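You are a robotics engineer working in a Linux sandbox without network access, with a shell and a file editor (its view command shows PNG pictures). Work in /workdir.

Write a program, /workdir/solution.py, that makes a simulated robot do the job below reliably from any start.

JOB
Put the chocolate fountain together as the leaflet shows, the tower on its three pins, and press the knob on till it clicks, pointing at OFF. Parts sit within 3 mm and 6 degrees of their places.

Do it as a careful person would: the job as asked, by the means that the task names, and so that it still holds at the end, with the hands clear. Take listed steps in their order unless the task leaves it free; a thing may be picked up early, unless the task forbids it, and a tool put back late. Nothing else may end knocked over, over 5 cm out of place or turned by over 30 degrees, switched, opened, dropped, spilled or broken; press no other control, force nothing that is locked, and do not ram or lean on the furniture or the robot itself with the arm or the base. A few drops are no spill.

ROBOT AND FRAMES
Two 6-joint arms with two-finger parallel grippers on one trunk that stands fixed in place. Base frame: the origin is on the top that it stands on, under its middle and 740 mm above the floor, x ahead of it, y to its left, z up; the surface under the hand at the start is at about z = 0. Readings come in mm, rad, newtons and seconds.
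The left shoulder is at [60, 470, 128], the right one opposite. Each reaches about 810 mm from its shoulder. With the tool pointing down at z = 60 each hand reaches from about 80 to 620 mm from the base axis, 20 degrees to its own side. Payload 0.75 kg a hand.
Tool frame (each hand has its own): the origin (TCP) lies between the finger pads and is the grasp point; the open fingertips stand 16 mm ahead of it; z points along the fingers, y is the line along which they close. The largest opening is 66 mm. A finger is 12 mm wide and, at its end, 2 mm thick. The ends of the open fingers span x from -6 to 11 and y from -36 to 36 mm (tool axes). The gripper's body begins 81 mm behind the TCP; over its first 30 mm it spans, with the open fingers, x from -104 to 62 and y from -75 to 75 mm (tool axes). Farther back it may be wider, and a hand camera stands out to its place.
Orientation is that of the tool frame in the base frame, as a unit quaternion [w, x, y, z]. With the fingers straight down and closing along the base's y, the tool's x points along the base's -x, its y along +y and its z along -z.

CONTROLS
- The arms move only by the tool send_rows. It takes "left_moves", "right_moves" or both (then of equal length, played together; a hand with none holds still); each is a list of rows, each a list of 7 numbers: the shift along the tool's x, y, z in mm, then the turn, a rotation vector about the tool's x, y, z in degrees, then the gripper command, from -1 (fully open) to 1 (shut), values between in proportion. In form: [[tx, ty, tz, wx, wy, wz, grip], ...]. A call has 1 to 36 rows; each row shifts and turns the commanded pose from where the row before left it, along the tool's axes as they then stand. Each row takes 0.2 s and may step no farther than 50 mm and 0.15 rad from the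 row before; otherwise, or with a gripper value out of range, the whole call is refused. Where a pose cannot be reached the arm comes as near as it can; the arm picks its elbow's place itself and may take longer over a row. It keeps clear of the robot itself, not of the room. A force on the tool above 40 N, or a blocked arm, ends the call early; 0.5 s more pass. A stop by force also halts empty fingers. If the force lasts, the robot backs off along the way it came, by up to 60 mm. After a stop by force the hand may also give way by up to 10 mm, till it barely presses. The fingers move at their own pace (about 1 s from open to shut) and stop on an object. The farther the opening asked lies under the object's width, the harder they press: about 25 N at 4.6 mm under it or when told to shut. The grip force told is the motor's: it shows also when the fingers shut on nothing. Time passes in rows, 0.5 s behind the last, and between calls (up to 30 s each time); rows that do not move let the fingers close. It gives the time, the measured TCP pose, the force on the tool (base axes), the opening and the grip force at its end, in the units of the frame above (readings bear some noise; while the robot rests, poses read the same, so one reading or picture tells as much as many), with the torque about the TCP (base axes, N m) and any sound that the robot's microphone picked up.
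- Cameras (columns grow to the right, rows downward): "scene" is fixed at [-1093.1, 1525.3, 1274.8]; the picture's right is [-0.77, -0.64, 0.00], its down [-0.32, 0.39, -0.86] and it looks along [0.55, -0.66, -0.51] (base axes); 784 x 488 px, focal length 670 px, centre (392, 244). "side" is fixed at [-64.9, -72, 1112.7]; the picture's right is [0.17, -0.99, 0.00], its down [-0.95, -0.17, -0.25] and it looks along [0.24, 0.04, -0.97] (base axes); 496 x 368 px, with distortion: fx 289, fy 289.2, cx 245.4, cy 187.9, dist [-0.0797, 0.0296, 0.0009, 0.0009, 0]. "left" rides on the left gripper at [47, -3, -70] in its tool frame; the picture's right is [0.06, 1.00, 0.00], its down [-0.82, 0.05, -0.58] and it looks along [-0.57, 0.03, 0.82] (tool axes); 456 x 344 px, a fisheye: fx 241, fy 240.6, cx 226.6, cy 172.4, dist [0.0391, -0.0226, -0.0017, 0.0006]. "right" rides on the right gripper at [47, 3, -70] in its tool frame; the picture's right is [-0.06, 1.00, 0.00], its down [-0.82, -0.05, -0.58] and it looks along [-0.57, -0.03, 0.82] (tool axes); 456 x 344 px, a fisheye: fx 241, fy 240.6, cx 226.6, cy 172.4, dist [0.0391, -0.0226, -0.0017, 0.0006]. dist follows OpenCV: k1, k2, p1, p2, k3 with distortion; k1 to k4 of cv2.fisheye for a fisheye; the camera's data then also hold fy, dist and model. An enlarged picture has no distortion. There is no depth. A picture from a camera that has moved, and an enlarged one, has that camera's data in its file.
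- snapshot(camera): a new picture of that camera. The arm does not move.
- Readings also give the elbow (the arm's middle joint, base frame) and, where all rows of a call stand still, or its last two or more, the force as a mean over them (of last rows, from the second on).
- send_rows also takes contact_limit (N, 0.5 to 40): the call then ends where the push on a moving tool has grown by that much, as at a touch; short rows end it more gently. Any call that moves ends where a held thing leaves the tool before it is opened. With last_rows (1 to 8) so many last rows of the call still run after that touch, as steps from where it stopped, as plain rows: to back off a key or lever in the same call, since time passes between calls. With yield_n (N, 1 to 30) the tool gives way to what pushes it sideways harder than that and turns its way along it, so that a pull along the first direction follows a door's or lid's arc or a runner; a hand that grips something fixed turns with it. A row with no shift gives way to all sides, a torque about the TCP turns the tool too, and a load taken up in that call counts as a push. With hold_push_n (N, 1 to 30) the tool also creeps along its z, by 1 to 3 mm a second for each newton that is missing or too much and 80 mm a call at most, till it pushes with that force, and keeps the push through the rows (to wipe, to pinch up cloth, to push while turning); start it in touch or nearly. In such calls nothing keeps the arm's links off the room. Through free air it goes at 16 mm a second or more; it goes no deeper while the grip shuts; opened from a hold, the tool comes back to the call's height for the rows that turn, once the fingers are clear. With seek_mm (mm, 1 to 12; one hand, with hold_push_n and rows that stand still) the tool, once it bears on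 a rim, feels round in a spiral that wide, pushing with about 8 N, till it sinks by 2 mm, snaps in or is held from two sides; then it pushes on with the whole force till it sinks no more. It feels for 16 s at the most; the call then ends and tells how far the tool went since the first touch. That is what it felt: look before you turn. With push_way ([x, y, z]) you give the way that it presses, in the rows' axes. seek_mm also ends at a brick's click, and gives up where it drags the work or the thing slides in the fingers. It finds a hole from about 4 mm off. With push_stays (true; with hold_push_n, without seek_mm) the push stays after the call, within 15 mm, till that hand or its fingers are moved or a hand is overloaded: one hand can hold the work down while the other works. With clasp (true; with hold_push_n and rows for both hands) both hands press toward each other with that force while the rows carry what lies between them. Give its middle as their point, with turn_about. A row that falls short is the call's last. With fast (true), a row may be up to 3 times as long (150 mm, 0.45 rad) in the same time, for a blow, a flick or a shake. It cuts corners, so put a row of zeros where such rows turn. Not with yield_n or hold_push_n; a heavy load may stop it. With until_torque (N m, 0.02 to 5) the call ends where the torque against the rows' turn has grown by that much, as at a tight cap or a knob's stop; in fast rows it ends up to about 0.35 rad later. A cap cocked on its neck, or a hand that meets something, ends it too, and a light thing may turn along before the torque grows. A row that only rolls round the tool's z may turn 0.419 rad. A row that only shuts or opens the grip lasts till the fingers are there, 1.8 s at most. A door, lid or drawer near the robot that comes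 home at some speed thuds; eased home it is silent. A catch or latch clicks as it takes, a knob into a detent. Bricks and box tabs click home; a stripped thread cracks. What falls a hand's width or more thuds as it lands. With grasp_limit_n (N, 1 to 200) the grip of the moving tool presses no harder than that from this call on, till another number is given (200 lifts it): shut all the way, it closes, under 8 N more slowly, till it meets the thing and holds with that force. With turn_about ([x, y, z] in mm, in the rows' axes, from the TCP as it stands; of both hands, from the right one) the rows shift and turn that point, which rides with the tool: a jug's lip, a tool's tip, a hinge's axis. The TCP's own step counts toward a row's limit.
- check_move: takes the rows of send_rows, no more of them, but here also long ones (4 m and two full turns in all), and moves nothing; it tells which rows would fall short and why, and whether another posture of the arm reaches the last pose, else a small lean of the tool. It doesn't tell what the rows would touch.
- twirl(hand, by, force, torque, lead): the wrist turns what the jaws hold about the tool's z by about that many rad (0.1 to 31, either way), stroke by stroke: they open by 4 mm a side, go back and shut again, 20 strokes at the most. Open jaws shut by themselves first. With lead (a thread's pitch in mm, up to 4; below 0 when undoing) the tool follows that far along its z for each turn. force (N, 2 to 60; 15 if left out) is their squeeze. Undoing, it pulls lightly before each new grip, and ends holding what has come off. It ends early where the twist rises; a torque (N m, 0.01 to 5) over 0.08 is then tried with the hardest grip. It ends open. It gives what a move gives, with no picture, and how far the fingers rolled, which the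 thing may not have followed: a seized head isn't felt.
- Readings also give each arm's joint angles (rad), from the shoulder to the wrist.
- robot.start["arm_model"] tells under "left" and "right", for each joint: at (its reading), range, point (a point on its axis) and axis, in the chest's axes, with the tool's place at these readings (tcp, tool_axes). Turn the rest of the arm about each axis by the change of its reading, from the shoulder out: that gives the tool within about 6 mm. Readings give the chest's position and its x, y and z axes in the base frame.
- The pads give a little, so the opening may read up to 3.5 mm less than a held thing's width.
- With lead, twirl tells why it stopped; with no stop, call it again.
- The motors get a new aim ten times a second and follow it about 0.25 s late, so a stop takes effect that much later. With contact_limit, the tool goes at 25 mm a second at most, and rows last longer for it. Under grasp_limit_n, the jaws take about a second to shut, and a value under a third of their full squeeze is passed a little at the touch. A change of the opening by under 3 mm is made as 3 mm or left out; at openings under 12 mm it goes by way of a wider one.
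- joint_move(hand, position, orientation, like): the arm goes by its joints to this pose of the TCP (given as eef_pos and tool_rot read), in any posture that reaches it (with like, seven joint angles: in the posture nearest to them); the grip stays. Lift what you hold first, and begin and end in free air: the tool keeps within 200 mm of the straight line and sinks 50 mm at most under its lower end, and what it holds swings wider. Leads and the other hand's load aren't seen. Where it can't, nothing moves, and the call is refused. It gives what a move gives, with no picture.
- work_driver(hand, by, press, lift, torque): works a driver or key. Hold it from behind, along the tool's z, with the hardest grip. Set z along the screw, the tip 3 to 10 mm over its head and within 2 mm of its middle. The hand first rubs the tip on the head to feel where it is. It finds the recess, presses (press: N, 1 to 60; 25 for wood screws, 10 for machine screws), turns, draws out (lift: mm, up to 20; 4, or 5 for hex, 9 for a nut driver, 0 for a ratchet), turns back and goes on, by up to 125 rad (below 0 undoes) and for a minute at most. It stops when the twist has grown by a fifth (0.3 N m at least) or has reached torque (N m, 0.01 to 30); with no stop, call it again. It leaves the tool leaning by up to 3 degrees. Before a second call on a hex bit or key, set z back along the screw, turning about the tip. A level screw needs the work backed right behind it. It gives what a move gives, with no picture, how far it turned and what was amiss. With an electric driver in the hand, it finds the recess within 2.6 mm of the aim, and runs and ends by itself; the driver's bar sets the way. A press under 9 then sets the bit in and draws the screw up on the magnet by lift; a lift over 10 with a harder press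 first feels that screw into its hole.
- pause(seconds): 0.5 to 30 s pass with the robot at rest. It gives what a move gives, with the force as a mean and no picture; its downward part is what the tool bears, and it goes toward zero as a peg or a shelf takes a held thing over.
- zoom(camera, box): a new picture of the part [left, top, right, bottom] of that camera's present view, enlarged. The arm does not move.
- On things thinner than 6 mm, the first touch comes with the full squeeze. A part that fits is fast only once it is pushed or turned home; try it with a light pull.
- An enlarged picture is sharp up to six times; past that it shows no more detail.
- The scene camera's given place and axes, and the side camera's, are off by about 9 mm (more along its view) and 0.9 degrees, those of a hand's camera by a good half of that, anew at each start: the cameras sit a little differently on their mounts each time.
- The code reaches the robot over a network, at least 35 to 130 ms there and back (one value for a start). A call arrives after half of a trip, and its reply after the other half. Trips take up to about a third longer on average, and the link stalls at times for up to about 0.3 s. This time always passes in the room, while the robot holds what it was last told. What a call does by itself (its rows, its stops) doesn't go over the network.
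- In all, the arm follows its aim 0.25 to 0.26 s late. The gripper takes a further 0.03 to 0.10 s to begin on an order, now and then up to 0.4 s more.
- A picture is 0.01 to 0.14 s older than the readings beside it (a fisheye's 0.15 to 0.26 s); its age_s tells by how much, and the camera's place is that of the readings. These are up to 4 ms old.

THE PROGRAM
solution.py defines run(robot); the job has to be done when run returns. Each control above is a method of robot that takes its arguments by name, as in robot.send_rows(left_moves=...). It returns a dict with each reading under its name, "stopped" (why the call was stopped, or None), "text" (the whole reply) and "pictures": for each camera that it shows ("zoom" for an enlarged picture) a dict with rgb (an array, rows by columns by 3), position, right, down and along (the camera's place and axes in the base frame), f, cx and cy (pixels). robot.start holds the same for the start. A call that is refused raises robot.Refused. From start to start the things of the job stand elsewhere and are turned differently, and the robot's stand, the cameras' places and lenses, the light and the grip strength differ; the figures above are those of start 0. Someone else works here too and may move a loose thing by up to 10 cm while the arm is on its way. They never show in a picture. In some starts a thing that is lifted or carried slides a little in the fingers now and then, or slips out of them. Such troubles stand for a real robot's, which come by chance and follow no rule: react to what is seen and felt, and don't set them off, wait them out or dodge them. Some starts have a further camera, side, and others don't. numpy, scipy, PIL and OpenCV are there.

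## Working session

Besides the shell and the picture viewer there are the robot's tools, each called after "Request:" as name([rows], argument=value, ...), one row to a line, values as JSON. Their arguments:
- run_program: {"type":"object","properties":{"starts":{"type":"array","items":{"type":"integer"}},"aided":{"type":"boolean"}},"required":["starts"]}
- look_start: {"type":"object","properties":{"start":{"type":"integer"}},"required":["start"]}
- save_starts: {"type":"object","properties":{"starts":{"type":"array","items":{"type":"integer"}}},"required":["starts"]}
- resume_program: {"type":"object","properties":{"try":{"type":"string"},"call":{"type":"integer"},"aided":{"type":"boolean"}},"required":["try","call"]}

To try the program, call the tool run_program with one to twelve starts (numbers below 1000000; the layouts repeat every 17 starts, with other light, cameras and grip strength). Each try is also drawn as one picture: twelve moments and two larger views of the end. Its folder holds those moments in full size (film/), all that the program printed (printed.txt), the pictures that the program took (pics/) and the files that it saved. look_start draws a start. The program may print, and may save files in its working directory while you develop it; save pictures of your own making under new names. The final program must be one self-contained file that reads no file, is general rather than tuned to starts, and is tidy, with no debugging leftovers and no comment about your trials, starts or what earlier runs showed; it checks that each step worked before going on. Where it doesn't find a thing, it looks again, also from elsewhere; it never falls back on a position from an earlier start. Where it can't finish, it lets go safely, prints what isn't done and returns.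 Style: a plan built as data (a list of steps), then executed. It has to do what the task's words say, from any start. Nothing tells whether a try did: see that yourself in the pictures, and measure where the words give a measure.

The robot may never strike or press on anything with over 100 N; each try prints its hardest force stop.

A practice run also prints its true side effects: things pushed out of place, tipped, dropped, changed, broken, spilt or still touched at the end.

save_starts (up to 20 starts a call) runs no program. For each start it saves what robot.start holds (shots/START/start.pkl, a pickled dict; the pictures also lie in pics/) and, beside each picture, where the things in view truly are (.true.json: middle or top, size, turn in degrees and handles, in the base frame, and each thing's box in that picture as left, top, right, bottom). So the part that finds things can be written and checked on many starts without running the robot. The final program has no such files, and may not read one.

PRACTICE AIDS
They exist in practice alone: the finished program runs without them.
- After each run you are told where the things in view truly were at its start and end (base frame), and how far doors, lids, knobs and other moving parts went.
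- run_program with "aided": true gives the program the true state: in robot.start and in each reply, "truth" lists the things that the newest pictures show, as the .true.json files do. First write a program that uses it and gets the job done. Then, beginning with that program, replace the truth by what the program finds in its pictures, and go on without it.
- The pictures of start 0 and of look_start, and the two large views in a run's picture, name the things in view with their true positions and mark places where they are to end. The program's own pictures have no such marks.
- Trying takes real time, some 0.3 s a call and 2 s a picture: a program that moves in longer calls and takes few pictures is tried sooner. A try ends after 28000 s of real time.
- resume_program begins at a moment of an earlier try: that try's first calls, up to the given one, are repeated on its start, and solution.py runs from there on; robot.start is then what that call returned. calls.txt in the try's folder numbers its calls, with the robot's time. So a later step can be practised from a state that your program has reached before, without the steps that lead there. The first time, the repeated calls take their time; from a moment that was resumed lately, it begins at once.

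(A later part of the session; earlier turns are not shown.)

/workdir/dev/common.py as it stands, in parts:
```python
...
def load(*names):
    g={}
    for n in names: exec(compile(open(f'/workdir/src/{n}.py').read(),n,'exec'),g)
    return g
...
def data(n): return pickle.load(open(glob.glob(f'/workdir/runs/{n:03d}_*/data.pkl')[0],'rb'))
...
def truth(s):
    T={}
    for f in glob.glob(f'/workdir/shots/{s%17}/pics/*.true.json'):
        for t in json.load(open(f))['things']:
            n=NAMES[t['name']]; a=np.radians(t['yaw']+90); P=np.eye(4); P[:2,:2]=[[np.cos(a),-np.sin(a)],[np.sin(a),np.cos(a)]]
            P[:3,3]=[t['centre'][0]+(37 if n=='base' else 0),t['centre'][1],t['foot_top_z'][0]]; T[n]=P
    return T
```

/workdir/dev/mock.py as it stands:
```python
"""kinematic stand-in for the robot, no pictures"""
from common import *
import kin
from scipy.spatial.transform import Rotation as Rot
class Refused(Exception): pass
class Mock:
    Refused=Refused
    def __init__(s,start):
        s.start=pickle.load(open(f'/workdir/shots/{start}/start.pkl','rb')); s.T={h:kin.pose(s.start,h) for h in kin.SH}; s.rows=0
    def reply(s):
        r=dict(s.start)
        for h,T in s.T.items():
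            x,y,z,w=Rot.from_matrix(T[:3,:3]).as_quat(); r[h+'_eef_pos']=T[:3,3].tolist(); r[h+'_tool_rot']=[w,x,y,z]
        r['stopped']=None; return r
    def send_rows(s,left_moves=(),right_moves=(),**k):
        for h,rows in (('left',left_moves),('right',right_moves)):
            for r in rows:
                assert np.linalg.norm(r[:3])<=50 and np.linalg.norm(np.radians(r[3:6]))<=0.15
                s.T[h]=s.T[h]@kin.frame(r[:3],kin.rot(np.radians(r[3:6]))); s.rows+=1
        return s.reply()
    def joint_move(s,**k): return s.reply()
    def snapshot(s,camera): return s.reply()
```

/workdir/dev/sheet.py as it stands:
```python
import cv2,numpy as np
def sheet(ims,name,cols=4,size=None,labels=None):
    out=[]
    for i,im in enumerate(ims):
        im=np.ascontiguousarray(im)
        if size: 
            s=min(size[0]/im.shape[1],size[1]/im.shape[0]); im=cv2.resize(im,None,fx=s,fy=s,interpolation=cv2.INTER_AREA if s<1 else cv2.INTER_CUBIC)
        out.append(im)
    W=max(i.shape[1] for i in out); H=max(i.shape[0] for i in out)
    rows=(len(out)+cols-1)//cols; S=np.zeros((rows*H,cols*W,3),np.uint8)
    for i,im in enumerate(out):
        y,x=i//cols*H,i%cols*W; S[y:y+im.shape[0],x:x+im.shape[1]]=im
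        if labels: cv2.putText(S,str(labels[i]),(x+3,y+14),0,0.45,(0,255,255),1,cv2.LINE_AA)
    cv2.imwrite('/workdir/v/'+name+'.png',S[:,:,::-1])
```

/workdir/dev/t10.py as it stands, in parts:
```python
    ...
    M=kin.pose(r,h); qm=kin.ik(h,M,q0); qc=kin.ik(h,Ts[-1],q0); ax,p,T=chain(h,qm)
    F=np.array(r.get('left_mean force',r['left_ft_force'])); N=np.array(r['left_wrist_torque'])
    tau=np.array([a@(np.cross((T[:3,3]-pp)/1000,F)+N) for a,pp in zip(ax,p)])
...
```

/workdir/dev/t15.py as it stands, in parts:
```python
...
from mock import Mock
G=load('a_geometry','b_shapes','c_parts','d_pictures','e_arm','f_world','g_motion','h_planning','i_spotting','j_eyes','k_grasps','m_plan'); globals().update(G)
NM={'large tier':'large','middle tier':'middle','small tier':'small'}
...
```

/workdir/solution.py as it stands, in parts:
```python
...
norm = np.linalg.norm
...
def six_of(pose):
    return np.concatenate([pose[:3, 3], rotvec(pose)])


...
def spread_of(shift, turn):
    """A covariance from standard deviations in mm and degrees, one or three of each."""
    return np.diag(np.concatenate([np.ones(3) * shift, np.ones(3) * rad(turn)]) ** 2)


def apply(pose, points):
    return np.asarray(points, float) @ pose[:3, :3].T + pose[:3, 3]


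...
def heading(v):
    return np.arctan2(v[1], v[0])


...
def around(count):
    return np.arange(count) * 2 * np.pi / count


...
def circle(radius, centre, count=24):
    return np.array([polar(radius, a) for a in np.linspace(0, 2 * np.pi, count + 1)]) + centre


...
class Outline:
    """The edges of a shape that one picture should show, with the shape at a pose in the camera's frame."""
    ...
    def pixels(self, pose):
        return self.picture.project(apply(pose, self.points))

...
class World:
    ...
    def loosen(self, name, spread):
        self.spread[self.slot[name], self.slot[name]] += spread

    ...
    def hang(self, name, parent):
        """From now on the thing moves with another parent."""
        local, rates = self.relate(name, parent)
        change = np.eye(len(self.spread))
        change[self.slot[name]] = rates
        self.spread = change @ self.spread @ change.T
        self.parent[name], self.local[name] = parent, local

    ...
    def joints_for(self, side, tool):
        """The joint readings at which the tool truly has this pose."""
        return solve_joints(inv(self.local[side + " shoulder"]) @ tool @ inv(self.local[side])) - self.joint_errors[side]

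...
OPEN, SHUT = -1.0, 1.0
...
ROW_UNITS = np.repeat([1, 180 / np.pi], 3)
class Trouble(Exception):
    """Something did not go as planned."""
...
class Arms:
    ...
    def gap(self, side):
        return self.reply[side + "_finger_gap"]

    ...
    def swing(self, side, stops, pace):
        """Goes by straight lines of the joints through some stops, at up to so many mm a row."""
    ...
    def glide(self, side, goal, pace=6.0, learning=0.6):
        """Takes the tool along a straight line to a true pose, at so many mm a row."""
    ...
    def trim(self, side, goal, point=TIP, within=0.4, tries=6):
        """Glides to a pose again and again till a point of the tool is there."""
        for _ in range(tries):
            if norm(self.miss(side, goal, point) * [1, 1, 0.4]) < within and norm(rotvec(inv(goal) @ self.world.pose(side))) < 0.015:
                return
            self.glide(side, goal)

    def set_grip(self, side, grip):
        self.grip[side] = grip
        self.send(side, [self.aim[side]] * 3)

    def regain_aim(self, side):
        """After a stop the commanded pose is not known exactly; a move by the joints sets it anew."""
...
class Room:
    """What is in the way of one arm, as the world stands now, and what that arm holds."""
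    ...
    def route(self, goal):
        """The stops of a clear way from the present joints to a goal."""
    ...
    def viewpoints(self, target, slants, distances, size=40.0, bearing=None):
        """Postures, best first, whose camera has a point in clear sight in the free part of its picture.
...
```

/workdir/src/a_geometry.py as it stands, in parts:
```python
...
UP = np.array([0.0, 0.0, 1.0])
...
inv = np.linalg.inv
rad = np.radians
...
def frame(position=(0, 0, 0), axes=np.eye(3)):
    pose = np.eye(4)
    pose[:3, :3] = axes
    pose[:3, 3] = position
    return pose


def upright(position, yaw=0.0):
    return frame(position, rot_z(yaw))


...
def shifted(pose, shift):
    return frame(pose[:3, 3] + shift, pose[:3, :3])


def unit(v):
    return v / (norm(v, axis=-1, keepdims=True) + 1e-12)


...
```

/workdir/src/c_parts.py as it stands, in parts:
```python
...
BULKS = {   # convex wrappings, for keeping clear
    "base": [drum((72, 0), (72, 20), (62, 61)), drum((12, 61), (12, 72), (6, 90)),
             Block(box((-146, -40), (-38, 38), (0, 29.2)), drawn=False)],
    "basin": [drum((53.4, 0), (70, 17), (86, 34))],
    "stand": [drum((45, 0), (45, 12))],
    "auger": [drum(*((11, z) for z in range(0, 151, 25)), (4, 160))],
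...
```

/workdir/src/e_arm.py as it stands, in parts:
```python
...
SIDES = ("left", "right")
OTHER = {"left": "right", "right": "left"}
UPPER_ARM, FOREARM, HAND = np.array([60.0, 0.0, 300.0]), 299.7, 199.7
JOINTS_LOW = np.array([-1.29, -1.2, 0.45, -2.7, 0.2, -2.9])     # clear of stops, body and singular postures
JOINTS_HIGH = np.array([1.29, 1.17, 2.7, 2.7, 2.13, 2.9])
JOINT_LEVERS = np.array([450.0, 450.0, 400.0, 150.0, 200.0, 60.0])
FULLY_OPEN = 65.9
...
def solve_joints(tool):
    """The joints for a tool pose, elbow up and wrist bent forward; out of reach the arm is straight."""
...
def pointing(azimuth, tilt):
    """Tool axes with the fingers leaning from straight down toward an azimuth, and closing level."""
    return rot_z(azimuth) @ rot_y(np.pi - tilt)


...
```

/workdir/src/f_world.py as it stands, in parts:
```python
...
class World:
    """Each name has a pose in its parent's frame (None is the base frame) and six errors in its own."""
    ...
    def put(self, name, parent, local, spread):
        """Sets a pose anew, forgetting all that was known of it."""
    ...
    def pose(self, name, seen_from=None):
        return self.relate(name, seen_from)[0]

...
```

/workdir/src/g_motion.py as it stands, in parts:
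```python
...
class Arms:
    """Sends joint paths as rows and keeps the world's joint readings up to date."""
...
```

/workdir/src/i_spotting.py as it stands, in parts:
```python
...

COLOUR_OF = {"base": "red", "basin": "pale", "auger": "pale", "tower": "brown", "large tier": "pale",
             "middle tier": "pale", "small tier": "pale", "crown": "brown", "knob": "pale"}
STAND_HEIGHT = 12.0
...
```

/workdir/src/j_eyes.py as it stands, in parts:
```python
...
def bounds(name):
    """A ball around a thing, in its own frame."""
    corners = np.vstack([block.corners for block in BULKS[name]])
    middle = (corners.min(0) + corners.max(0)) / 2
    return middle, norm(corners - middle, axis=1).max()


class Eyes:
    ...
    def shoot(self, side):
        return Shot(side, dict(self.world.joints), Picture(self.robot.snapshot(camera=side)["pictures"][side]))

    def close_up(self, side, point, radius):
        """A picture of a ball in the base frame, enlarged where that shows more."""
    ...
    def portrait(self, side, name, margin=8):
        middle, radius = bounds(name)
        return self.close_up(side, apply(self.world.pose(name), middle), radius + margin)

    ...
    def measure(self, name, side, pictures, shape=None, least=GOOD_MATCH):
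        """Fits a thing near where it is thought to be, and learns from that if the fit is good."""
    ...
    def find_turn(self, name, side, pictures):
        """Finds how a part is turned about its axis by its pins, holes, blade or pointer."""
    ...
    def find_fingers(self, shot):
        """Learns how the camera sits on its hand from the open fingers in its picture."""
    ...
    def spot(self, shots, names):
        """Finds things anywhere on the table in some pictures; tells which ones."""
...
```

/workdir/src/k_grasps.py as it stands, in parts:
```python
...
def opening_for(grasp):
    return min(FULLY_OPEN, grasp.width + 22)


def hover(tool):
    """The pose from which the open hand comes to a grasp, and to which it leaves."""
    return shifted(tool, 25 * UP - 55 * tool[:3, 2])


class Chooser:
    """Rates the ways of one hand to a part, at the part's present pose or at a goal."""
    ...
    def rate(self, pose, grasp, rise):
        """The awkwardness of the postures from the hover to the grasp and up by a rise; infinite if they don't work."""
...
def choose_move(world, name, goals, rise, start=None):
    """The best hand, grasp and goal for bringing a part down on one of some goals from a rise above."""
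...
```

```bash
cd /workdir && cat > dev/t16.py <<'E'
from common import *
from mock import Mock
G=load('a_geometry','b_shapes','c_parts','d_pictures','e_arm','f_world','g_motion','h_planning','i_spotting','j_eyes','k_grasps','m_plan'); globals().update(G)
NM={'large tier':'large','middle tier':'middle','small tier':'small'}
for s in map(int,sys.argv[1:]):
    T=truth(s); T['leaflet']=T['leaflet']@frame((-96.5,0,0)); t=time.time()
    R=Mock(s); W=World(); A=Arms(R,W); W.surveyed=True
    for n in BULKS: W.put(n,None,T[NM.get(n,n)],ON_TABLE)
    for st in PLAN[:-1]: W.put(st.part,None,W.pose(st.onto)@upright(st.seat,0),ON_TABLE)
    goal=W.pose('base')@upright(PLAN[-1].seat,0)
    for side in SIDES:
        C=Chooser(W,side,'knob'); print(s,side)
        for tilt in (0,10,20,30,40,50,-20,-30,-40):
            r=[]
            for az in rad(np.arange(-180,180,15)):
                axes=pointing(az,rad(tilt)); r.append(C.rate(goal,Grasp(frame(10*UP-axes@PAD,axes),28.6,0),22))
            if min(r)<np.inf: print('%4d'%tilt,' '.join('  . ' if x==np.inf else '%4.1f'%x for x in r))
E
python dev/t16.py 2 3
```

```text
2 left
  20   .    .    .    .    .    .    .    .    .    .    .    .   2.8   .    .    .    .    .    .    .    .    .    .    . 
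  30   .    .    .    .    .    .    .    .    .   3.4  1.9  2.1  2.3  2.4  2.4  3.8   .    .    .    .    .    .    .    . 
  40   .    .    .    .    .    .    .    .    .    .   2.4   .    .    .    .    .    .    .    .    .    .    .    .    . 
  50   .    .    .    .    .    .    .    .    .   3.9  3.1   .    .    .    .    .    .    .    .    .    .    .    .    . 
 -20  1.9  1.9  1.9   .    .    .    .    .    .    .    .    .    .    .    .    .    .    .    .    .    .    .   1.9  1.9
 -30  2.4  2.5  2.4  2.5   .    .    .    .    .    .    .    .    .    .    .    .    .    .    .    .    .   2.8  2.1  2.3
 -40   .    .    .    .   3.1   .    .    .    .    .    .    .    .    .    .    .    .    .    .    .    .    .   2.5   . 
2 right
  50   .    .    .    .    .    .    .    .    .    .    .    .    .    .    .    .   3.5   .    .    .    .    .    .    . 
 -40   .    .    .    .   3.9   .    .    .    .    .    .    .    .    .    .    .    .    .    .    .    .    .    .    . 
3 left
3 right
```

```bash
cd /workdir && grep -l "body" runs/*/printed.txt; grep -h "body" runs/*/printed.txt | cut -c1-260 | head -12; python - <<'E'
import pickle
s=pickle.load(open('/workdir/shots/3/start.pkl','rb'))
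print(s['arm_model']['left']['range'])
E
grep -n "check_move" runs/*/solution.py | head; 
```

```text
runs/008_start2/printed.txt
runs/009_start3/printed.txt
left hand out of reach, approached as far as the arm can: row 8 (row 8: the arm would meet the robot's body; short by 10.0 mm and 0.035 rad)
left hand out of reach, approached as far as the arm can: row 1 (row 1: the arm would meet the robot's body; short by 25.0 mm and 0.0 rad)
left 30 0 0 0 16 [160.   0.  30.] the arm would meet the robot's body 11.0
left 30 0 90 0 16 [160.   0.  30.] the arm would meet the robot's body 11.0
left 30 0 -90 0 16 [160.   0.  30.] the arm would meet the robot's body 10.0
left 30 0 0 35 17 [150.   0.  30.] the arm would meet the robot's body 10.0
left 30 35 0 0 15 [139.26  97.51  30.  ] the arm would meet the robot's body 9.0
left 30 35 90 0 15 [139.26  97.51  30.  ] the arm would meet the robot's body 9.0
left 30 35 -90 0 15 [139.26  97.51  30.  ] the arm would meet the robot's body 8.0
left 30 35 0 35 16 [131.06  91.77  30.  ] the arm would meet the robot's body 5.0
left 30 70 0 0 6 [ 88.93 244.32  30.  ] the arm would meet the robot's body 31.0
left 30 70 90 0 6 [ 88.93 244.32  30.  ] the arm would meet the robot's body 31.0
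[[-3.05433, 3.05433], [-1.81514, 1.22173], [0.0, 0.0], [0.03491, 3.10669], [-3.05433, 3.05433], [-1.8326, 2.19911], [-3.05433, 3.05433]]
runs/003_start3/solution.py:20:    z=robot.check_move(left_moves=[[0,0,-600,0,0,0,-1]]); print(z['text'], z.keys())
runs/008_start2/solution.py:6:    r=robot.check_move(left_moves=[[0,0,10,0,0,0,-1]]); print(r)
runs/008_start2/solution.py:7:    r=robot.check_move(left_moves=[[0,0,10,0,0,0,-1],[0,0,900,0,0,0,-1]]); print(r)
runs/009_start3/solution.py:20:            t=robot.check_move(**{h+'_moves':rows})['text']
```

```bash
cd /workdir && cat runs/009_start3/solution.py | head -40; grep "^left" runs/009_start3/printed.txt | awk '{$1=$1};1' | sed 's/the arm would meet the robot.s body/BODY/' | cut -c1-90 | head -60 | column -c 200; grep -h "posture" runs/00[38]*/printed.txt | cut -c1-400 | head -5
```

```text
import sys; sys.path.insert(0,'/workdir/dev')
from rig import *
import re
def run(robot):
    R=Rig(robot); out=[]
    R.jmove('right',frame([300,-470,300],tool(0,10)))
    R.jmove('left',frame([300,470,300],tool(0,10)))
    for h,s in (('left',1),('right',-1)):
      for z in (30,130,230,330):
        for ang in (0,35,70,100):
          for daz,tilt in ((0,0),(90,0),(-90,0),(0,35)):
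            d=np.array([np.cos(np.radians(ang)),s*np.sin(np.radians(ang)),0])
            A=frame(d*260+[0,0,z],tool(azim(h,d*130)+daz,tilt)); 
            q0=ik(h,R.C[h]); q1=ik(h,A)
            if not ok(q1): continue
            Ts=[R.C[h]]+[fk(h,q0+(q1-q0)*i/6) for i in range(1,7)]+[frame(d*r+[0,0,z],A[:3,:3]) for r in np.arange(250,-10,-10)]
            rows=[]
            for a,b in zip(Ts,Ts[1:]):
                D=inv(a)@b; rows.append(list(map(float,D[:3,3]))+list(map(float,np.degrees(rotvec(D[:3,:3]))))+[-1.])
            t=robot.check_move(**{h+'_moves':rows})['text']
            m=re.search(r'\(row (\d+): ([^;]*); short by ([\d.]+)',t)
            if m: k=int(m[1]); out.append((h,Ts[k],m[2],float(m[3]),Ts[k-1])); print(h,z,ang,daz,tilt,k,Ts[k][:3,3],m[2],m[3])
    pickle.dump(out,open('data.pkl','wb'))
left hand would fall short: row 1 (row 1: joint 5 at its end (1 is at the shoulder); short by 500.0 mm and 0.0 rad; no clear posture reaches the last pose from here) dict_keys(['stopped', 'text', 'left hand would fall short', 'pictures'])
{'stopped': None, 'text': 'left hand would fall short: row 2 (row 2: joint 2 at its end (1 is at the shoulder); short by 337.0 mm and 0.0 rad; no clear posture reaches the last pose from here)', 'left hand would fall short': 'row 2 (row 2: joint 2 at its end (1 is at the shoulder); short by 337.0 mm and 0.0 rad; no clear posture reaches the last pose from here)', 'pictures': {}}bash: column: command not found
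```

```bash
cd /workdir && cat > dev/t17.py <<'E'
from common import *
G=load('a_geometry','b_shapes','c_parts','d_pictures','e_arm'); globals().update(G)
D=pickle.load(open('/workdir/runs/009_start3/data.pkl','rb'))
for h,T,why,short,T0 in D:
    if h!='left' or 'body' not in why: continue
    d=unit(T[:3,3]-T0[:3,3]); P=shifted(T,-d*short)
    q=solve_joints(inv(frame((60,470,128)))@P)
    print(P[:3,3].round(),short,q[:3].round(2),end=' | ')
E
python dev/t17.py | fold -w 200 | head -20
```

```text
[171.   0.  30.] 11.0 [-1.34  0.55  1.43] | [171.   0.  30.] 11.0 [-1.34  0.55  1.43] | [170.   0.  30.] 10.0 [-1.34  0.55  1.44] | [160.   0.  30.] 10.0 [-1.34  0.3   2.02] | [147. 103.  30.] 9.0 [-1
.34  0.25  1.94] | [147. 103.  30.] 9.0 [-1.34  0.25  1.94] | [146. 102.  30.] 8.0 [-1.34  0.25  1.93] | [135.  95.  30.] 5.0 [-1.34  0.06  2.39] | [115. 242.  47.] 31.0 [-1.34 -0.19  2.44] | [115. 24
2.  47.] 31.0 [-1.34 -0.19  2.44] | [114. 242.  46.] 30.0 [-1.34 -0.19  2.44] | [ 83. 228.  30.] 3.0 [-1.35 -0.38  2.85] | [124. 209. 116.] 6.0 [-1.33 -0.26  2.23] | [124. 209. 116.] 6.0 [-1.33 -0.26 
 2.23] | [122. 208. 115.] 4.0 [-1.34 -0.25  2.23] | [214. 225. 140.] 47.0 [-1.26 -0.52  2.51] | [171.   0. 130.] 11.0 [-1.34  0.46  1.25] | [171.   0. 130.] 11.0 [-1.34  0.46  1.25] | [171.   0. 130.]
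 11.0 [-1.34  0.46  1.25] | [162.   0. 130.] 12.0 [-1.34  0.12  1.89] | [147. 103. 130.] 10.0 [-1.34  0.11  1.77] | [147. 103. 130.] 10.0 [-1.34  0.11  1.77] | [148. 104. 130.] 11.0 [-1.33  0.1   1.77
] | [136.  95. 130.] 6.0 [-1.34 -0.19  2.24] | [114. 246. 142.] 28.0 [-1.33 -0.38  2.25] | [114. 246. 142.] 28.0 [-1.33 -0.38  2.25] | [114. 246. 142.] 28.0 [-1.33 -0.38  2.25] | [ 86. 235. 130.] 10.0
 [-1.32 -0.75  2.64] | [120. 227. 188.] 6.0 [-1.33 -0.39  2.1 ] | [120. 227. 188.] 6.0 [-1.33 -0.39  2.1 ] | [118. 227. 187.] 4.0 [-1.34 -0.39  2.1 ] | [155. 242. 196.] 37.0 [-1.27 -0.68  2.33] | [172
.   0. 230.] 12.0 [-1.34  0.47  0.89] | [172.   0. 230.] 12.0 [-1.34  0.47  0.89] | [172.   0. 230.] 12.0 [-1.34  0.47  0.89] | [162.   0. 230.] 12.0 [-1.34  0.03  1.65] | [149. 104. 230.] 12.0 [-1.33
  0.06  1.5 ] | [149. 104. 230.] 12.0 [-1.33  0.06  1.5 ] | [148. 104. 230.] 11.0 [-1.33  0.06  1.49] | [137.  96. 230.] 7.0 [-1.33 -0.29  1.99] | [115. 249. 235.] 27.0 [-1.33 -0.44  1.97] | [115. 249
. 235.] 27.0 [-1.33 -0.44  1.97] | [114. 249. 235.] 26.0 [-1.33 -0.44  1.97] | [ 86. 236. 230.] 11.0 [-1.32 -0.81  2.33] | [119. 237. 254.] 7.0 [-1.32 -0.43  1.91] | [119. 237. 254.] 7.0 [-1.32 -0.43 
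 1.91] | [117. 237. 254.] 5.0 [-1.33 -0.43  1.91] | [147. 250. 257.] 35.0 [-1.26 -0.71  2.14] | [163.   0. 330.] 3.0 [-1.33  0.05  1.29] | [149. 104. 330.] 12.0 [-1.33  0.13  1.06] | [149. 104. 330.] 
12.0 [-1.33  0.13  1.06] | [149. 104. 330.] 12.0 [-1.33  0.13  1.06] | [138.  96. 330.] 8.0 [-1.33 -0.28  1.65] | [115. 250. 327.] 27.0 [-1.32 -0.38  1.62] | [115. 250. 327.] 27.0 [-1.32 -0.38  1.62] 
| [115. 250. 327.] 27.0 [-1.32 -0.38  1.62] | [ 87. 238. 330.] 13.0 [-1.31 -0.74  1.96] | [118. 239. 320.] 7.0 [-1.32 -0.39  1.66] | [119. 240. 320.] 8.0 [-1.32 -0.39  1.66] | [118. 239. 320.] 6.0 [-1
.33 -0.39  1.65] | [146. 250. 315.] 36.0 [-1.25 -0.66  1.92] | 
```

```bash
cd /workdir
cat > src/n_worker.py <<'E'
# ----------------------------------------------------------------------------------------------
# Doing the job
# ----------------------------------------------------------------------------------------------

SURVEY = {"right": [(260, -90), (400, -130), (260, -320), (100, -200)], "left": [(380, 150), (480, 330), (280, 420), (150, 220)]}
SURVEY_ORDER = [["base"], ["basin", "tower"], ["large tier", "middle tier", "small tier", "crown", "knob", "auger"], ["leaflet"]]
IN_HAND = spread_of([0.8, 0.8, 0.8], [1.0, 1.0, 1.5])
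SEATED = spread_of([0.7, 0.7, 0.3], [0.4, 0.4, 2.0])


class Worker:
    def __init__(self, robot):
        self.robot, self.world = robot, World()
        self.arms = Arms(robot, self.world)
        self.eyes = Eyes(robot, self.world, self.arms)

    def room(self, side, **options):
        return Room(self.world, side, self.arms.gap(side), **options)

    def go(self, side, joints, pace=35):
        self.arms.regain_aim(side)
        if np.abs(joints - self.world.joints[side]).max() > 0.03:
            self.arms.swing(side, self.room(side).route(joints), pace)

    def open_to(self, side, gap):
        self.arms.set_grip(side, float(1 - 2 * gap / FULLY_OPEN))

    def survey(self):
        shots = []
        for side in SIDES:
            self.arms.regain_aim(side)
        for side, points in SURVEY.items():
            for k, point in enumerate(points):
                joints = next(self.room(side).viewpoints(np.array([*point, 0.0]), (20, 10, 30, 40, 50), (430, 380, 480), 260), None)
                if joints is not None:
                    self.go(side, joints)
                    shots.append(self.eyes.shoot(side))
                    if k == 0:
                        self.eyes.find_fingers(shots[-1])
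            self.go(side, HOME)
        for names in SURVEY_ORDER:
            self.eyes.spot(shots, names)
        self.world.put("stand", None, shifted(self.world.pose("auger"), -STAND_HEIGHT * UP), ROUND_ON_TABLE)
        self.world.surveyed = True

    def examine(self, name):
        """A close look at a part on the table."""
        pose = self.world.pose(name)
        target = apply(pose, bounds(name)[0])
        side = min(SIDES, key=lambda each: norm(self.world.pose(each + " shoulder")[:2, 3] - target[:2]))
        self.go(OTHER[side], HOME)
        slants, distances = {"auger": ((55, 45, 65), (240, 280)), "tower": ((35, 45, 25), (260, 300))}.get(name, ((25, 35, 15, 45), (230, 270)))
        self.go(side, next(self.room(side, without=()).viewpoints(target, slants, distances, bounds(name)[1] + 5)))
        pictures = [self.eyes.portrait(side, name, 15)]
        if name != "auger":
            self.eyes.measure(name, side, pictures)
        if name in FOLD:
            self.eyes.find_turn(name, side, pictures)

    def take(self, name, move):
        side = move.side
        self.go(OTHER[side], HOME)
        self.go(side, self.world.joints_for(side, hover(self.world.pose(name) @ move.grasp.pose)))
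        self.open_to(side, opening_for(move.grasp))
        self.eyes.measure(name, side, [self.eyes.portrait(side, name)])
        tool = self.world.pose(name) @ move.grasp.pose
        self.arms.glide(side, (tool + hover(tool)) / 2 if name != "basin" else tool + 0.3 * (hover(tool) - tool))
        self.eyes.measure(name, side, [self.eyes.portrait(side, name)])
        tool = self.world.pose(name) @ move.grasp.pose
        self.arms.glide(side, tool, 4)
        self.arms.trim(side, tool, PAD, 0.7, 3)
        self.eyes.measure(name, side, [self.eyes.portrait(side, name)])
        log("before grip", six_of(inv(move.grasp.pose) @ self.world.pose(side, name)) * ROW_UNITS)
        self.arms.set_grip(side, SHUT)
        log("gap", self.arms.gap(side), move.grasp.width, self.arms.reply[side + "_gripper_force"])
        self.world.hang(name, side)
        self.world.loosen(name, IN_HAND)
        self.arms.glide(side, shifted(self.world.pose(side), LIFT * UP))
        self.eyes.measure(name, side, [self.eyes.portrait(side, name)])
        log("in hand", six_of(move.grasp.pose @ self.world.local[name]) * ROW_UNITS, self.arms.gap(side))

    def set_on(self, step, move, seat):
        side, name = move.side, step.part
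        other = OTHER[side]

        def tool_at(height):
            return self.world.pose(step.onto) @ shifted(seat, height * UP) @ inv(self.world.local[name])

        def off():
            return six_of(inv(seat) @ self.world.pose(name, step.onto)) * ROW_UNITS

        def look(height):
            self.world.loosen(name, spread_of(0.2, 0.3))
            picture = self.eyes.shoot(side).picture
            for each in (name, step.onto):
                self.eyes.measure(each, side, [picture])
            log("own view", off())
            if watching:
                picture = self.eyes.close_up(other, apply(self.world.pose(name), bounds(name)[0] / 2), bounds(name)[1] + 15)
                for each in (step.onto, name):
                    self.eyes.measure(each, other, [picture])
                log("both views", off())

        top = step.gates[0] + (32 if "tier" in name else 10)
        self.go(side, self.world.joints_for(side, tool_at(top)), 25)
        postures = [self.world.joints_for(side, tool_at(h)) for h in (top, 0)]
        target = apply(self.world.pose(step.onto) @ seat, (0, 0, step.gates[-1] + 10))
        view = next(self.room(other, other_postures=postures).viewpoints(target, (65, 75, 55, 45), (240, 280, 330), 100, heading(tool_at(0)[:3, 2])), None)
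        watching = view is not None
        if watching:
            self.go(other, view)
        look(top)
        for gate in step.gates:
            self.arms.glide(side, tool_at(gate + 4))
            look(gate + 4)
            self.arms.trim(side, tool_at(gate + 3), self.world.local[name][:3, 3], 0.5, 4)
            log("at gate", gate, off())
            self.arms.glide(side, tool_at(gate - 5), 2, 0)
            log("past gate", off(), self.arms.reply[side + "_ft_force"])
            look(gate - 5)
            if off()[2] > gate - 2:
                raise Trouble("blocked")
        self.arms.glide(side, tool_at(-1), 4, 0)
        log("down", off(), self.arms.reply[side + "_ft_force"], self.arms.reply.get("sound"))
        look(0)
        self.open_to(side, opening_for(move.grasp))
        self.world.hang(name, step.onto)
        self.world.loosen(name, spread_of(1.5, 1.5))
        self.arms.glide(side, hover(self.world.pose(side)))
        look(0)
        log("RESULT", name, off())

    def do(self, step):
        self.examine(step.part)
        seats = [upright(step.seat, yaw) for yaw in around(step.turns)]
        onto = self.world.pose(step.onto)
        cost, move = choose_move(self.world, step.part, [onto @ seat for seat in seats], step.gates[0] + (32 if "tier" in step.part else 10))
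        if cost == np.inf:
            raise Trouble("no way")
        log("move", move.side, cost, (self.world.pose(step.part) @ move.grasp.pose)[:3, 2], (move.goal @ move.grasp.pose)[:3, 2])
        self.take(step.part, move)
        self.set_on(step, move, inv(onto) @ move.goal)
E
cat > dev/run.py <<'E'
import pickle,time,base64,traceback,os
np.set_printoptions(precision=2,suppress=True,linewidth=200)
class Counting:
    def __init__(s,robot,n=0): s.robot,s.n,s.start,s.Refused,s.t=robot,n,robot.start,robot.Refused,0
    def __getattr__(s,k):
        def f(**a):
            r=getattr(s.robot,k)(**a); s.n+=1; s.t=r.get('time_s',s.t)
            extra={x:y for x,y in r.items() if not x.startswith(('left_','right_','chest')) and x not in('text','pictures','time_s') and y}
            if extra: log('REPLY',k,extra)
            return r
        return f
DEV=dict(robot=None,k=0)
def log(*a,fit=None):
    line=' '.join(f'{x:.2f}' if isinstance(x,(float,np.floating)) else str(x) for x in a)
    if fit is not None and DEV.get('draw',True) and DEV.get('surveyed'):
        DEV['k']+=1; pic=fit.pictures[0]; im=pic.rgb.copy()
        for pose,col in ((fit.guess,(0,120,255)),(fit.pose,(0,255,0))):
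            o=Outline(pic,fit.shape,pose,fit.others,6)
            for u,v in o.pixels(pose): cv2.circle(im,(int(round(u*8)),int(round(v*8))),4,col,-1,cv2.LINE_AA,3)
        cv2.putText(im,f"{DEV['k']} {a[1]} {fit.match:.2f}",(3,14),0,0.45,(0,255,255),1,cv2.LINE_AA)
        os.makedirs('fits',exist_ok=True); cv2.imwrite(f"fits/{DEV['k']:03d}.jpg",im[:,:,::-1]); line+=f" #{DEV['k']}"
    with open('log.txt','a') as f: f.write(f"{DEV['robot'].n} {line}\n")
def dump(w,k):
    a=dict(w.arms.__dict__); [a.pop(x) for x in('robot','world')]; a['reply']={x:y for x,y in a['reply'].items() if x!='pictures'}
    e={x:y for x,y in w.eyes.__dict__.items() if x not in('robot','world','arms','lens')}
    lens={s:{x:y for x,y in p.__dict__.items() if x not in('rgb','levels')} for s,p in w.eyes.lens.items()}
    o={x:y for x,y in w.__dict__.items() if x not in('robot','world','arms','eyes')}
    pickle.dump(dict(n=w.robot.n,k=k,world=w.world.__dict__,arms=a,eyes=e,lens=lens,own=o),open(f'state{k}.pkl','wb'))
    log('STATE',k,'t',w.robot.t,'cpu',time.process_time())
def restore(robot,st):
    def new(c,d): o=c.__new__(c); o.__dict__.update(d); return o
    W=new(World,st['world']); A=new(Arms,dict(st['arms'],robot=robot,world=W))
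    E=new(Eyes,dict(st['eyes'],robot=robot,world=W,arms=A,lens={s:new(Picture,d) for s,d in st['lens'].items()}))
    return new(Worker,dict(st['own'],robot=robot,world=W,arms=A,eyes=E))
def run(robot):
    st=pickle.load(open(RESUME,'rb')) if RESUME else None
    R=DEV['robot']=Counting(robot,st['n'] if st else 0)
    try:
        if st: w=restore(R,st)
        else: w=Worker(R); w.survey()
        DEV['surveyed']=True
        for k in range(st['k'] if st else 0,LAST):
            dump(w,k); w.do(PLAN[k])
        dump(w,LAST)
    except Exception:
        log(traceback.format_exc()); print(traceback.format_exc()[-500:])
E
cat > build.py <<'E'
"""python build.py [last=8] [state file to resume from]   |   python build.py final"""
import glob,sys,re,pickle
parts=[open(f).read().strip('\n') for f in sorted(glob.glob('/workdir/src/[a-y]_*.py'))]
a=sys.argv[1:]
if a[:1]==['final']:
    text='\n\n\n'.join(parts+[open('/workdir/src/z_run.py').read().strip('\n')])+'\n'
    text=re.sub(r'^ *log\(.*\n','',text,flags=re.M)
else:
    res=a[1] if len(a)>1 else None
    if res: res='/workdir/'+res; print('resume at call',pickle.load(open(res,'rb'))['n'])
    text='\n\n\n'.join(parts+[f'LAST={int(a[0]) if a else 8}; RESUME={res!r}',open('/workdir/dev/run.py').read()])
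open('/workdir/solution.py','w').write(text)
E
cat > dev/f.py <<'E'
"""sheet of fit overlays: python dev/f.py RUN ids..."""
from common import *
d=glob.glob(f'/workdir/runs/{sys.argv[1]}*')[0]; ids=[]
for a in sys.argv[2:]: ids+=list(range(int(a.split('-')[0]),int(a.split('-')[-1])+1))
sheet([cv2.imread(f'{d}/fits/{k:03d}.jpg')[:,:,::-1] for k in ids],'a',4 if len(ids)>6 else 3)
E
sed -i 's/JOINTS_LOW = np.array(\[-1.29,/JOINTS_LOW = np.array([-1.31,/; s/JOINTS_HIGH = np.array(\[1.29,/JOINTS_HIGH = np.array([1.31,/' src/e_arm.py
python build.py 8
```

```text
(no output)
```

Request:
run_program(starts=[13])

```text
start 13: the program ran to its end; ended at 168 s after 81 calls; force stops 0; side effects: none; picture: runs/014_start13/film.png
truly, at the start (base frame, mm): fountain basin middle [322.0, 412.0, 17.0], turned 57.0 degrees; fountain auger middle [503.0, 306.0, 92.0], turned -82.0 degrees; fountain tower middle [508.0, 455.0, 83.0], turned 17.0 degrees; large fountain tier middle [183.0, -22.0, 19.0], turned 12.0 degrees; middle fountain tier middle [571.0, 171.0, 17.0], turned -72.0 degrees; small fountain tier middle [304.0, -206.0, 15.0], turned 24.0 degrees; fountain crown middle [449.0, -160.0, 14.0], turned -20.0 degrees; fountain knob middle [251.0, 256.0, 9.0], turned -21.0 degrees; auger stand middle [503.0, 306.0, 13.0], turned -82.0 degrees; fountain base middle [373.0, 150.0, 45.0], turned -90.0 degrees; leaflet middle [645.0, -181.0, 133.0], turned -79.0 degrees
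truly, at the end (base frame, mm): fountain basin middle [410.0, 149.0, 79.0], turned 30.0 degrees; fountain auger middle [523.0, 295.0, 92.0], turned -73.0 degrees; fountain tower middle [508.0, 455.0, 83.0], turned 17.0 degrees; large fountain tier middle [183.0, -22.0, 19.0], turned 12.0 degrees; middle fountain tier middle [571.0, 171.0, 17.0], turned -72.0 degrees; small fountain tier middle [304.0, -206.0, 15.0], turned 24.0 degrees; fountain crown middle [449.0, -160.0, 14.0], turned -20.0 degrees; fountain knob middle [251.0, 256.0, 9.0], turned -21.0 degrees; auger stand middle [503.0, 305.0, 13.0], turned -82.0 degrees; fountain base middle [373.0, 150.0, 45.0], turned -90.0 degrees
^^^^^
  File "solution.py", line 1489, in take
    self.arms.set_grip(side, SHUT)
    ~~~~~~~~~~~~~~~~~~^^^^^^^^^^^^
  File "solution.py", line 894, in set_grip
    self.send(side, [self.aim[side]] * 3)
    ~~~~~~~~~^^^^^^^^^^^^^^^^^^^^^^^^^^^^
  File "solution.py", line 848, in send
    raise Trouble(f"the {side} arm stopped short: {cut_short}")
<run_path>.Trouble: the left arm stopped short: stopped in row 1 (left hand): the held thing left the tool; the commanded pose is now the measured one
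```

```bash
cd /workdir && sed -n '/STATE 0/,/Traceback/p' runs/014_start13/log.txt | cut -c1-170; python dev/f.py 014 1-12; wc -l solution.py
```

```text
20 STATE 0 t 55.30 cpu 8.59
21 REPLY send_rows {"left joints allow a turn about the tool's z of": [2.967, -3.142]}
22 measure basin left True 0.89 464 6.90 [-3.17  1.16  3.12 -0.13 -0.24 -0.07] #1
22 turn basin [0.15 0.49 0.71 0.7  0.71 0.55 0.1  0.05 0.06 0.05 0.06 0.08] 100 #2
22 measure basin left True 0.85 573 2.20 [-0.47  0.4   1.51 -0.16 -0.01 -0.05] #3
22 move left 0.84 [ 0.15 -0.09 -0.98] [ 0.09 -0.15 -0.98]
23 REPLY send_rows {"left joints allow a turn about the tool's z of": [2.618, -3.491]}
24 REPLY send_rows {"left joints allow a turn about the tool's z of": [2.618, -3.491]}
25 measure basin left True 0.80 394 0.40 [-0.07 -0.33  0.68  0.03 -0.06  0.04] #4
26 REPLY send_rows {"left joints allow a turn about the tool's z of": [2.618, -3.491]}
27 measure basin left True 0.84 496 0.40 [ 0.42 -0.3  -0.35 -0.17 -0.04  0.04] #5
28 REPLY send_rows {"left joints allow a turn about the tool's z of": [2.443, -3.491]}
29 REPLY send_rows {"left joints allow a turn about the tool's z of": [2.443, -3.491]}
30 measure basin left True 0.79 482 0.40 [-0.26 -0.   -0.39 -0.05  0.01 -0.07] #6
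30 before grip [ 0.27  0.52  0.34 -0.19  0.01 -0.22]
31 REPLY send_rows {"left joints allow a turn about the tool's z of": [2.443, -3.491]}
31 gap 58.90 59.10 32.30
32 REPLY send_rows {"left joints allow a turn about the tool's z of": [2.618, -3.491]}
33 measure basin left True 0.80 467 0.10 [ 0.35 -0.25 -0.1  -0.11 -0.02 -0.27] #7
33 in hand [ 0.1  -0.34  0.31 -0.1   0.04 -0.4 ] 58.90
34 REPLY send_rows {"left joints allow a turn about the tool's z of": [2.618, -3.316]}
35 REPLY send_rows {"left joints allow a turn about the tool's z of": [2.618, -3.316]}
36 REPLY send_rows {"right joints allow a turn about the tool's z of": [2.269, -3.84]}
37 REPLY send_rows {"right joints allow a turn about the tool's z of": [2.269, -3.84]}
38 measure basin left True 0.71 470 21.40 [ 0.63 -0.89 -1.34 -2.1  -1.14  0.21] #8
38 measure base left True 0.51 37 0.10 [ 0.05 -0.47 -0.03  0.03 -0.06 -0.02] #9
38 own view [-1.05  1.63 33.5  -1.43 -0.29  0.22]
39 measure base right True 0.77 213 0.60 [-0.77  0.56  0.95  0.15  0.31  0.2 ] #10
39 measure basin right True 0.65 364 7.10 [-1.08 -2.18 -1.94 -0.37 -0.31 -0.04] #11
39 both views [-0.73  0.56 30.87 -1.68 -0.53  0.2 ]
40 REPLY send_rows {"left joints allow a turn about the tool's z of": [2.618, -3.316]}
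41 measure basin left True 0.74 468 1.70 [ 0.13 -0.24 -0.54 -0.41 -0.34 -0.17] #12
41 measure base left True 0.59 37 0.50 [-0.13 -0.36  0.11  0.1  -0.1  -0.  ] #13
41 own view [-0.65  0.81 29.26 -0.06  0.03 -0.13]
42 measure base right True 0.82 194 0.70 [ 0.38  0.34 -0.08  0.06  0.17  0.19] #14
42 measure basin right True 0.68 364 3.90 [-1.1  -1.38  0.82  0.04  0.18  0.12] #15
42 both views [-0.67  0.67 29.19 -0.07  0.1  -0.15]
43 REPLY send_rows {"left joints allow a turn about the tool's z of": [2.618, -3.316]}
44 REPLY send_rows {"left joints allow a turn about the tool's z of": [2.618, -3.316]}
45 REPLY send_rows {"left joints allow a turn about the tool's z of": [2.618, -3.316]}
46 REPLY send_rows {"left joints allow a turn about the tool's z of": [2.618, -3.316]}
46 at gate 28.60 [ 1.26 -0.75 32.2  -0.03 -0.04 -0.1 ]
47 REPLY send_rows {"left joints allow a turn about the tool's z of": [2.618, -3.316]}
47 past gate [-1.19  1.32 21.12  0.29  0.43 -0.17] [-3.8, 3.0, -4.7]
48 measure basin left True 0.78 473 0.90 [ 0.13 -0.1  -0.42 -0.23 -0.2  -0.25] #16
48 measure base left True 0.76 42 0.20 [-0.3  -0.14 -0.02  0.02 -0.05  0.  ] #17
48 own view [-0.9   1.46 21.03  0.13  0.28 -0.36]
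49 measure base right True 0.80 198 2.00 [ 0.88  0.55 -0.28  0.16  0.15  0.09] #18
49 measure basin right True 0.64 400 3.10 [-0.92 -0.85  0.39  0.32  0.23  0.11] #19
49 both views [-1.01  1.42 20.88  0.3   0.41 -0.32]
50 REPLY send_rows {"left joints allow a turn about the tool's z of": [2.618, -3.316]}
51 measure basin left True 0.79 466 0.60 [-0.04  0.01 -0.25 -0.26 -0.23 -0.12] #20
51 measure base left True 0.61 58 0.10 [ 0.19  0.05  0.01  0.05 -0.01  0.  ] #21
51 own view [-1.38  1.46 14.03  0.12  0.24 -0.33]
52 measure base right True 0.80 184 1.60 [ 0.63  0.59 -0.44  0.13  0.13  0.09] #22
52 measure basin right True 0.65 429 5.40 [-0.6  -1.55  0.65 -0.03  0.04  0.08] #23
52 both views [-1.16  1.12 13.92  0.07  0.27 -0.32]
53 REPLY send_rows {"left joints allow a turn about the tool's z of": [2.618, -3.316]}
54 REPLY send_rows {"left joints allow a turn about the tool's z of": [2.618, -3.316]}
55 REPLY send_rows {"left joints allow a turn about the tool's z of": [2.618, -3.316]}
56 REPLY send_rows {"left joints allow a turn about the tool's z of": [2.618, -3.316]}
56 at gate 10.40 [-0.52  0.35 11.5   0.13  0.37 -0.21]
57 REPLY send_rows {"left joints allow a turn about the tool's z of": [2.618, -3.316]}
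57 past gate [-0.26 -0.32  1.56  0.31  0.17  0.1 ] [3.9, -3.9, -1.8]
58 measure basin left True 0.80 444 0.40 [-0.09  0.12 -0.16 -0.22 -0.18 -0.07] #24
58 measure base left True 0.75 65 0.50 [ 0.14 -0.32  0.19  0.07  0.11  0.  ] #25
58 own view [-0.47  0.01  1.35  0.16  0.02  0.04]
59 measure base right True 0.77 175 2.20 [ 0.64  0.72 -0.51  0.21 -0.11  0.06] #26
59 measure basin right True 0.71 454 5.90 [-1.17 -1.18  0.9   0.1   0.03  0.11] #27
59 both views [-0.51 -0.08  1.39  0.16  0.09  0.07]
60 REPLY send_rows {"left joints allow a turn about the tool's z of": [2.618, -3.316]}
60 down [ 0.29 -0.77  0.32  0.05 -0.13 -0.05] [-2.6, 2.4, -4.2] None
61 measure basin left True 0.80 441 0.30 [-0.    0.02 -0.11 -0.24 -0.09 -0.06] #28
61 measure base left True 0.73 65 0.00 [ 0.   -0.06  0.1   0.01  0.03  0.01] #29
61 own view [ 0.27 -0.73  0.26 -0.13 -0.19 -0.1 ]
62 measure base right True 0.78 170 1.70 [ 0.4   0.5  -0.43 -0.06  0.05  0.25] #30
62 measure basin right True 0.69 453 5.90 [-1.14 -1.11  0.74 -0.05  0.09  0.11] #31
62 both views [ 0.23 -0.8   0.19 -0.17 -0.14 -0.1 ]
63 REPLY send_rows {"left joints allow a turn about the tool's z of": [2.618, -3.316]}
64 REPLY send_rows {"left joints allow a turn about the tool's z of": [2.618, -3.316]}
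65 measure basin left True 0.82 381 0.20 [ 0.05  0.3   0.69 -0.08 -0.46  0.2 ] #32
65 measure base left True 0.55 48 0.20 [-0.08  0.33 -0.03  0.03 -0.11 -0.02] #33
65 own view [ 0.13 -1.02  1.01 -0.32 -0.41  0.09]
66 measure base right True 0.72 200 1.90 [ 0.4   0.58 -0.53  0.07  0.    0.18] #34
66 measure basin right True 0.69 571 4.50 [-1.26 -0.95 -0.15  0.2   0.38 -0.36] #35
66 both views [-0.2  -1.18  0.25 -0.15 -0.05 -0.19]
66 RESULT basin [-0.2  -1.18  0.25 -0.15 -0.05 -0.19]
66 STATE 1 t 132.50 cpu 13.60
67 REPLY send_rows {"right joints allow a turn about the tool's z of": [2.967, -2.967]}
68 REPLY send_rows {"right joints allow a turn about the tool's z of": [2.967, -2.967]}
69 REPLY send_rows {"left joints allow a turn about the tool's z of": [2.618, -3.491]}
70 turn auger [0.9  0.9  0.89 0.89 0.83 0.8  0.63 0.46 0.49 0.82 0.85 0.86] 115 #36
70 measure auger left True 0.83 230 0.40 [-0.07  0.06 -0.34  0.18  0.09 -1.79] #37
70 move left 0.10 [ 0.33 -0.09 -0.94] [ 0.24 -0.24 -0.94]
71 REPLY send_rows {"left joints allow a turn about the tool's z of": [3.142, -2.967]}
72 REPLY send_rows {"left joints allow a turn about the tool's z of": [3.142, -2.967]}
73 measure auger left True 0.79 138 1.10 [ 0.14  0.04 -1.   -0.17 -0.08 -1.91] #38
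74 REPLY send_rows {"left joints allow a turn about the tool's z of": [2.967, -2.967]}
75 measure auger left True 0.79 133 0.80 [ 0.37 -0.54 -0.89 -0.06 -0.04 -0.29] #39
76 REPLY send_rows {"left joints allow a turn about the tool's z of": [2.967, -2.967]}
77 REPLY send_rows {"left joints allow a turn about the tool's z of": [2.967, -2.967]}
78 REPLY send_rows {"left joints allow a turn about the tool's z of": [2.967, -2.967]}
79 REPLY send_rows {"left joints allow a turn about the tool's z of": [2.967, -2.967]}
80 measure auger left True 0.78 111 0.50 [-0.07 -0.25 -0.72  0.04  0.01 -0.47] #40
80 before grip [-0.34 -0.03  0.17 -0.24  0.04 -0.32]
81 REPLY send_rows {'stopped': 'stopped in row 1 (left hand): the held thing left the tool; the commanded pose is now the measured one', "left joints allow a turn about t
81 Traceback (most recent call last):
1608 solution.py
```

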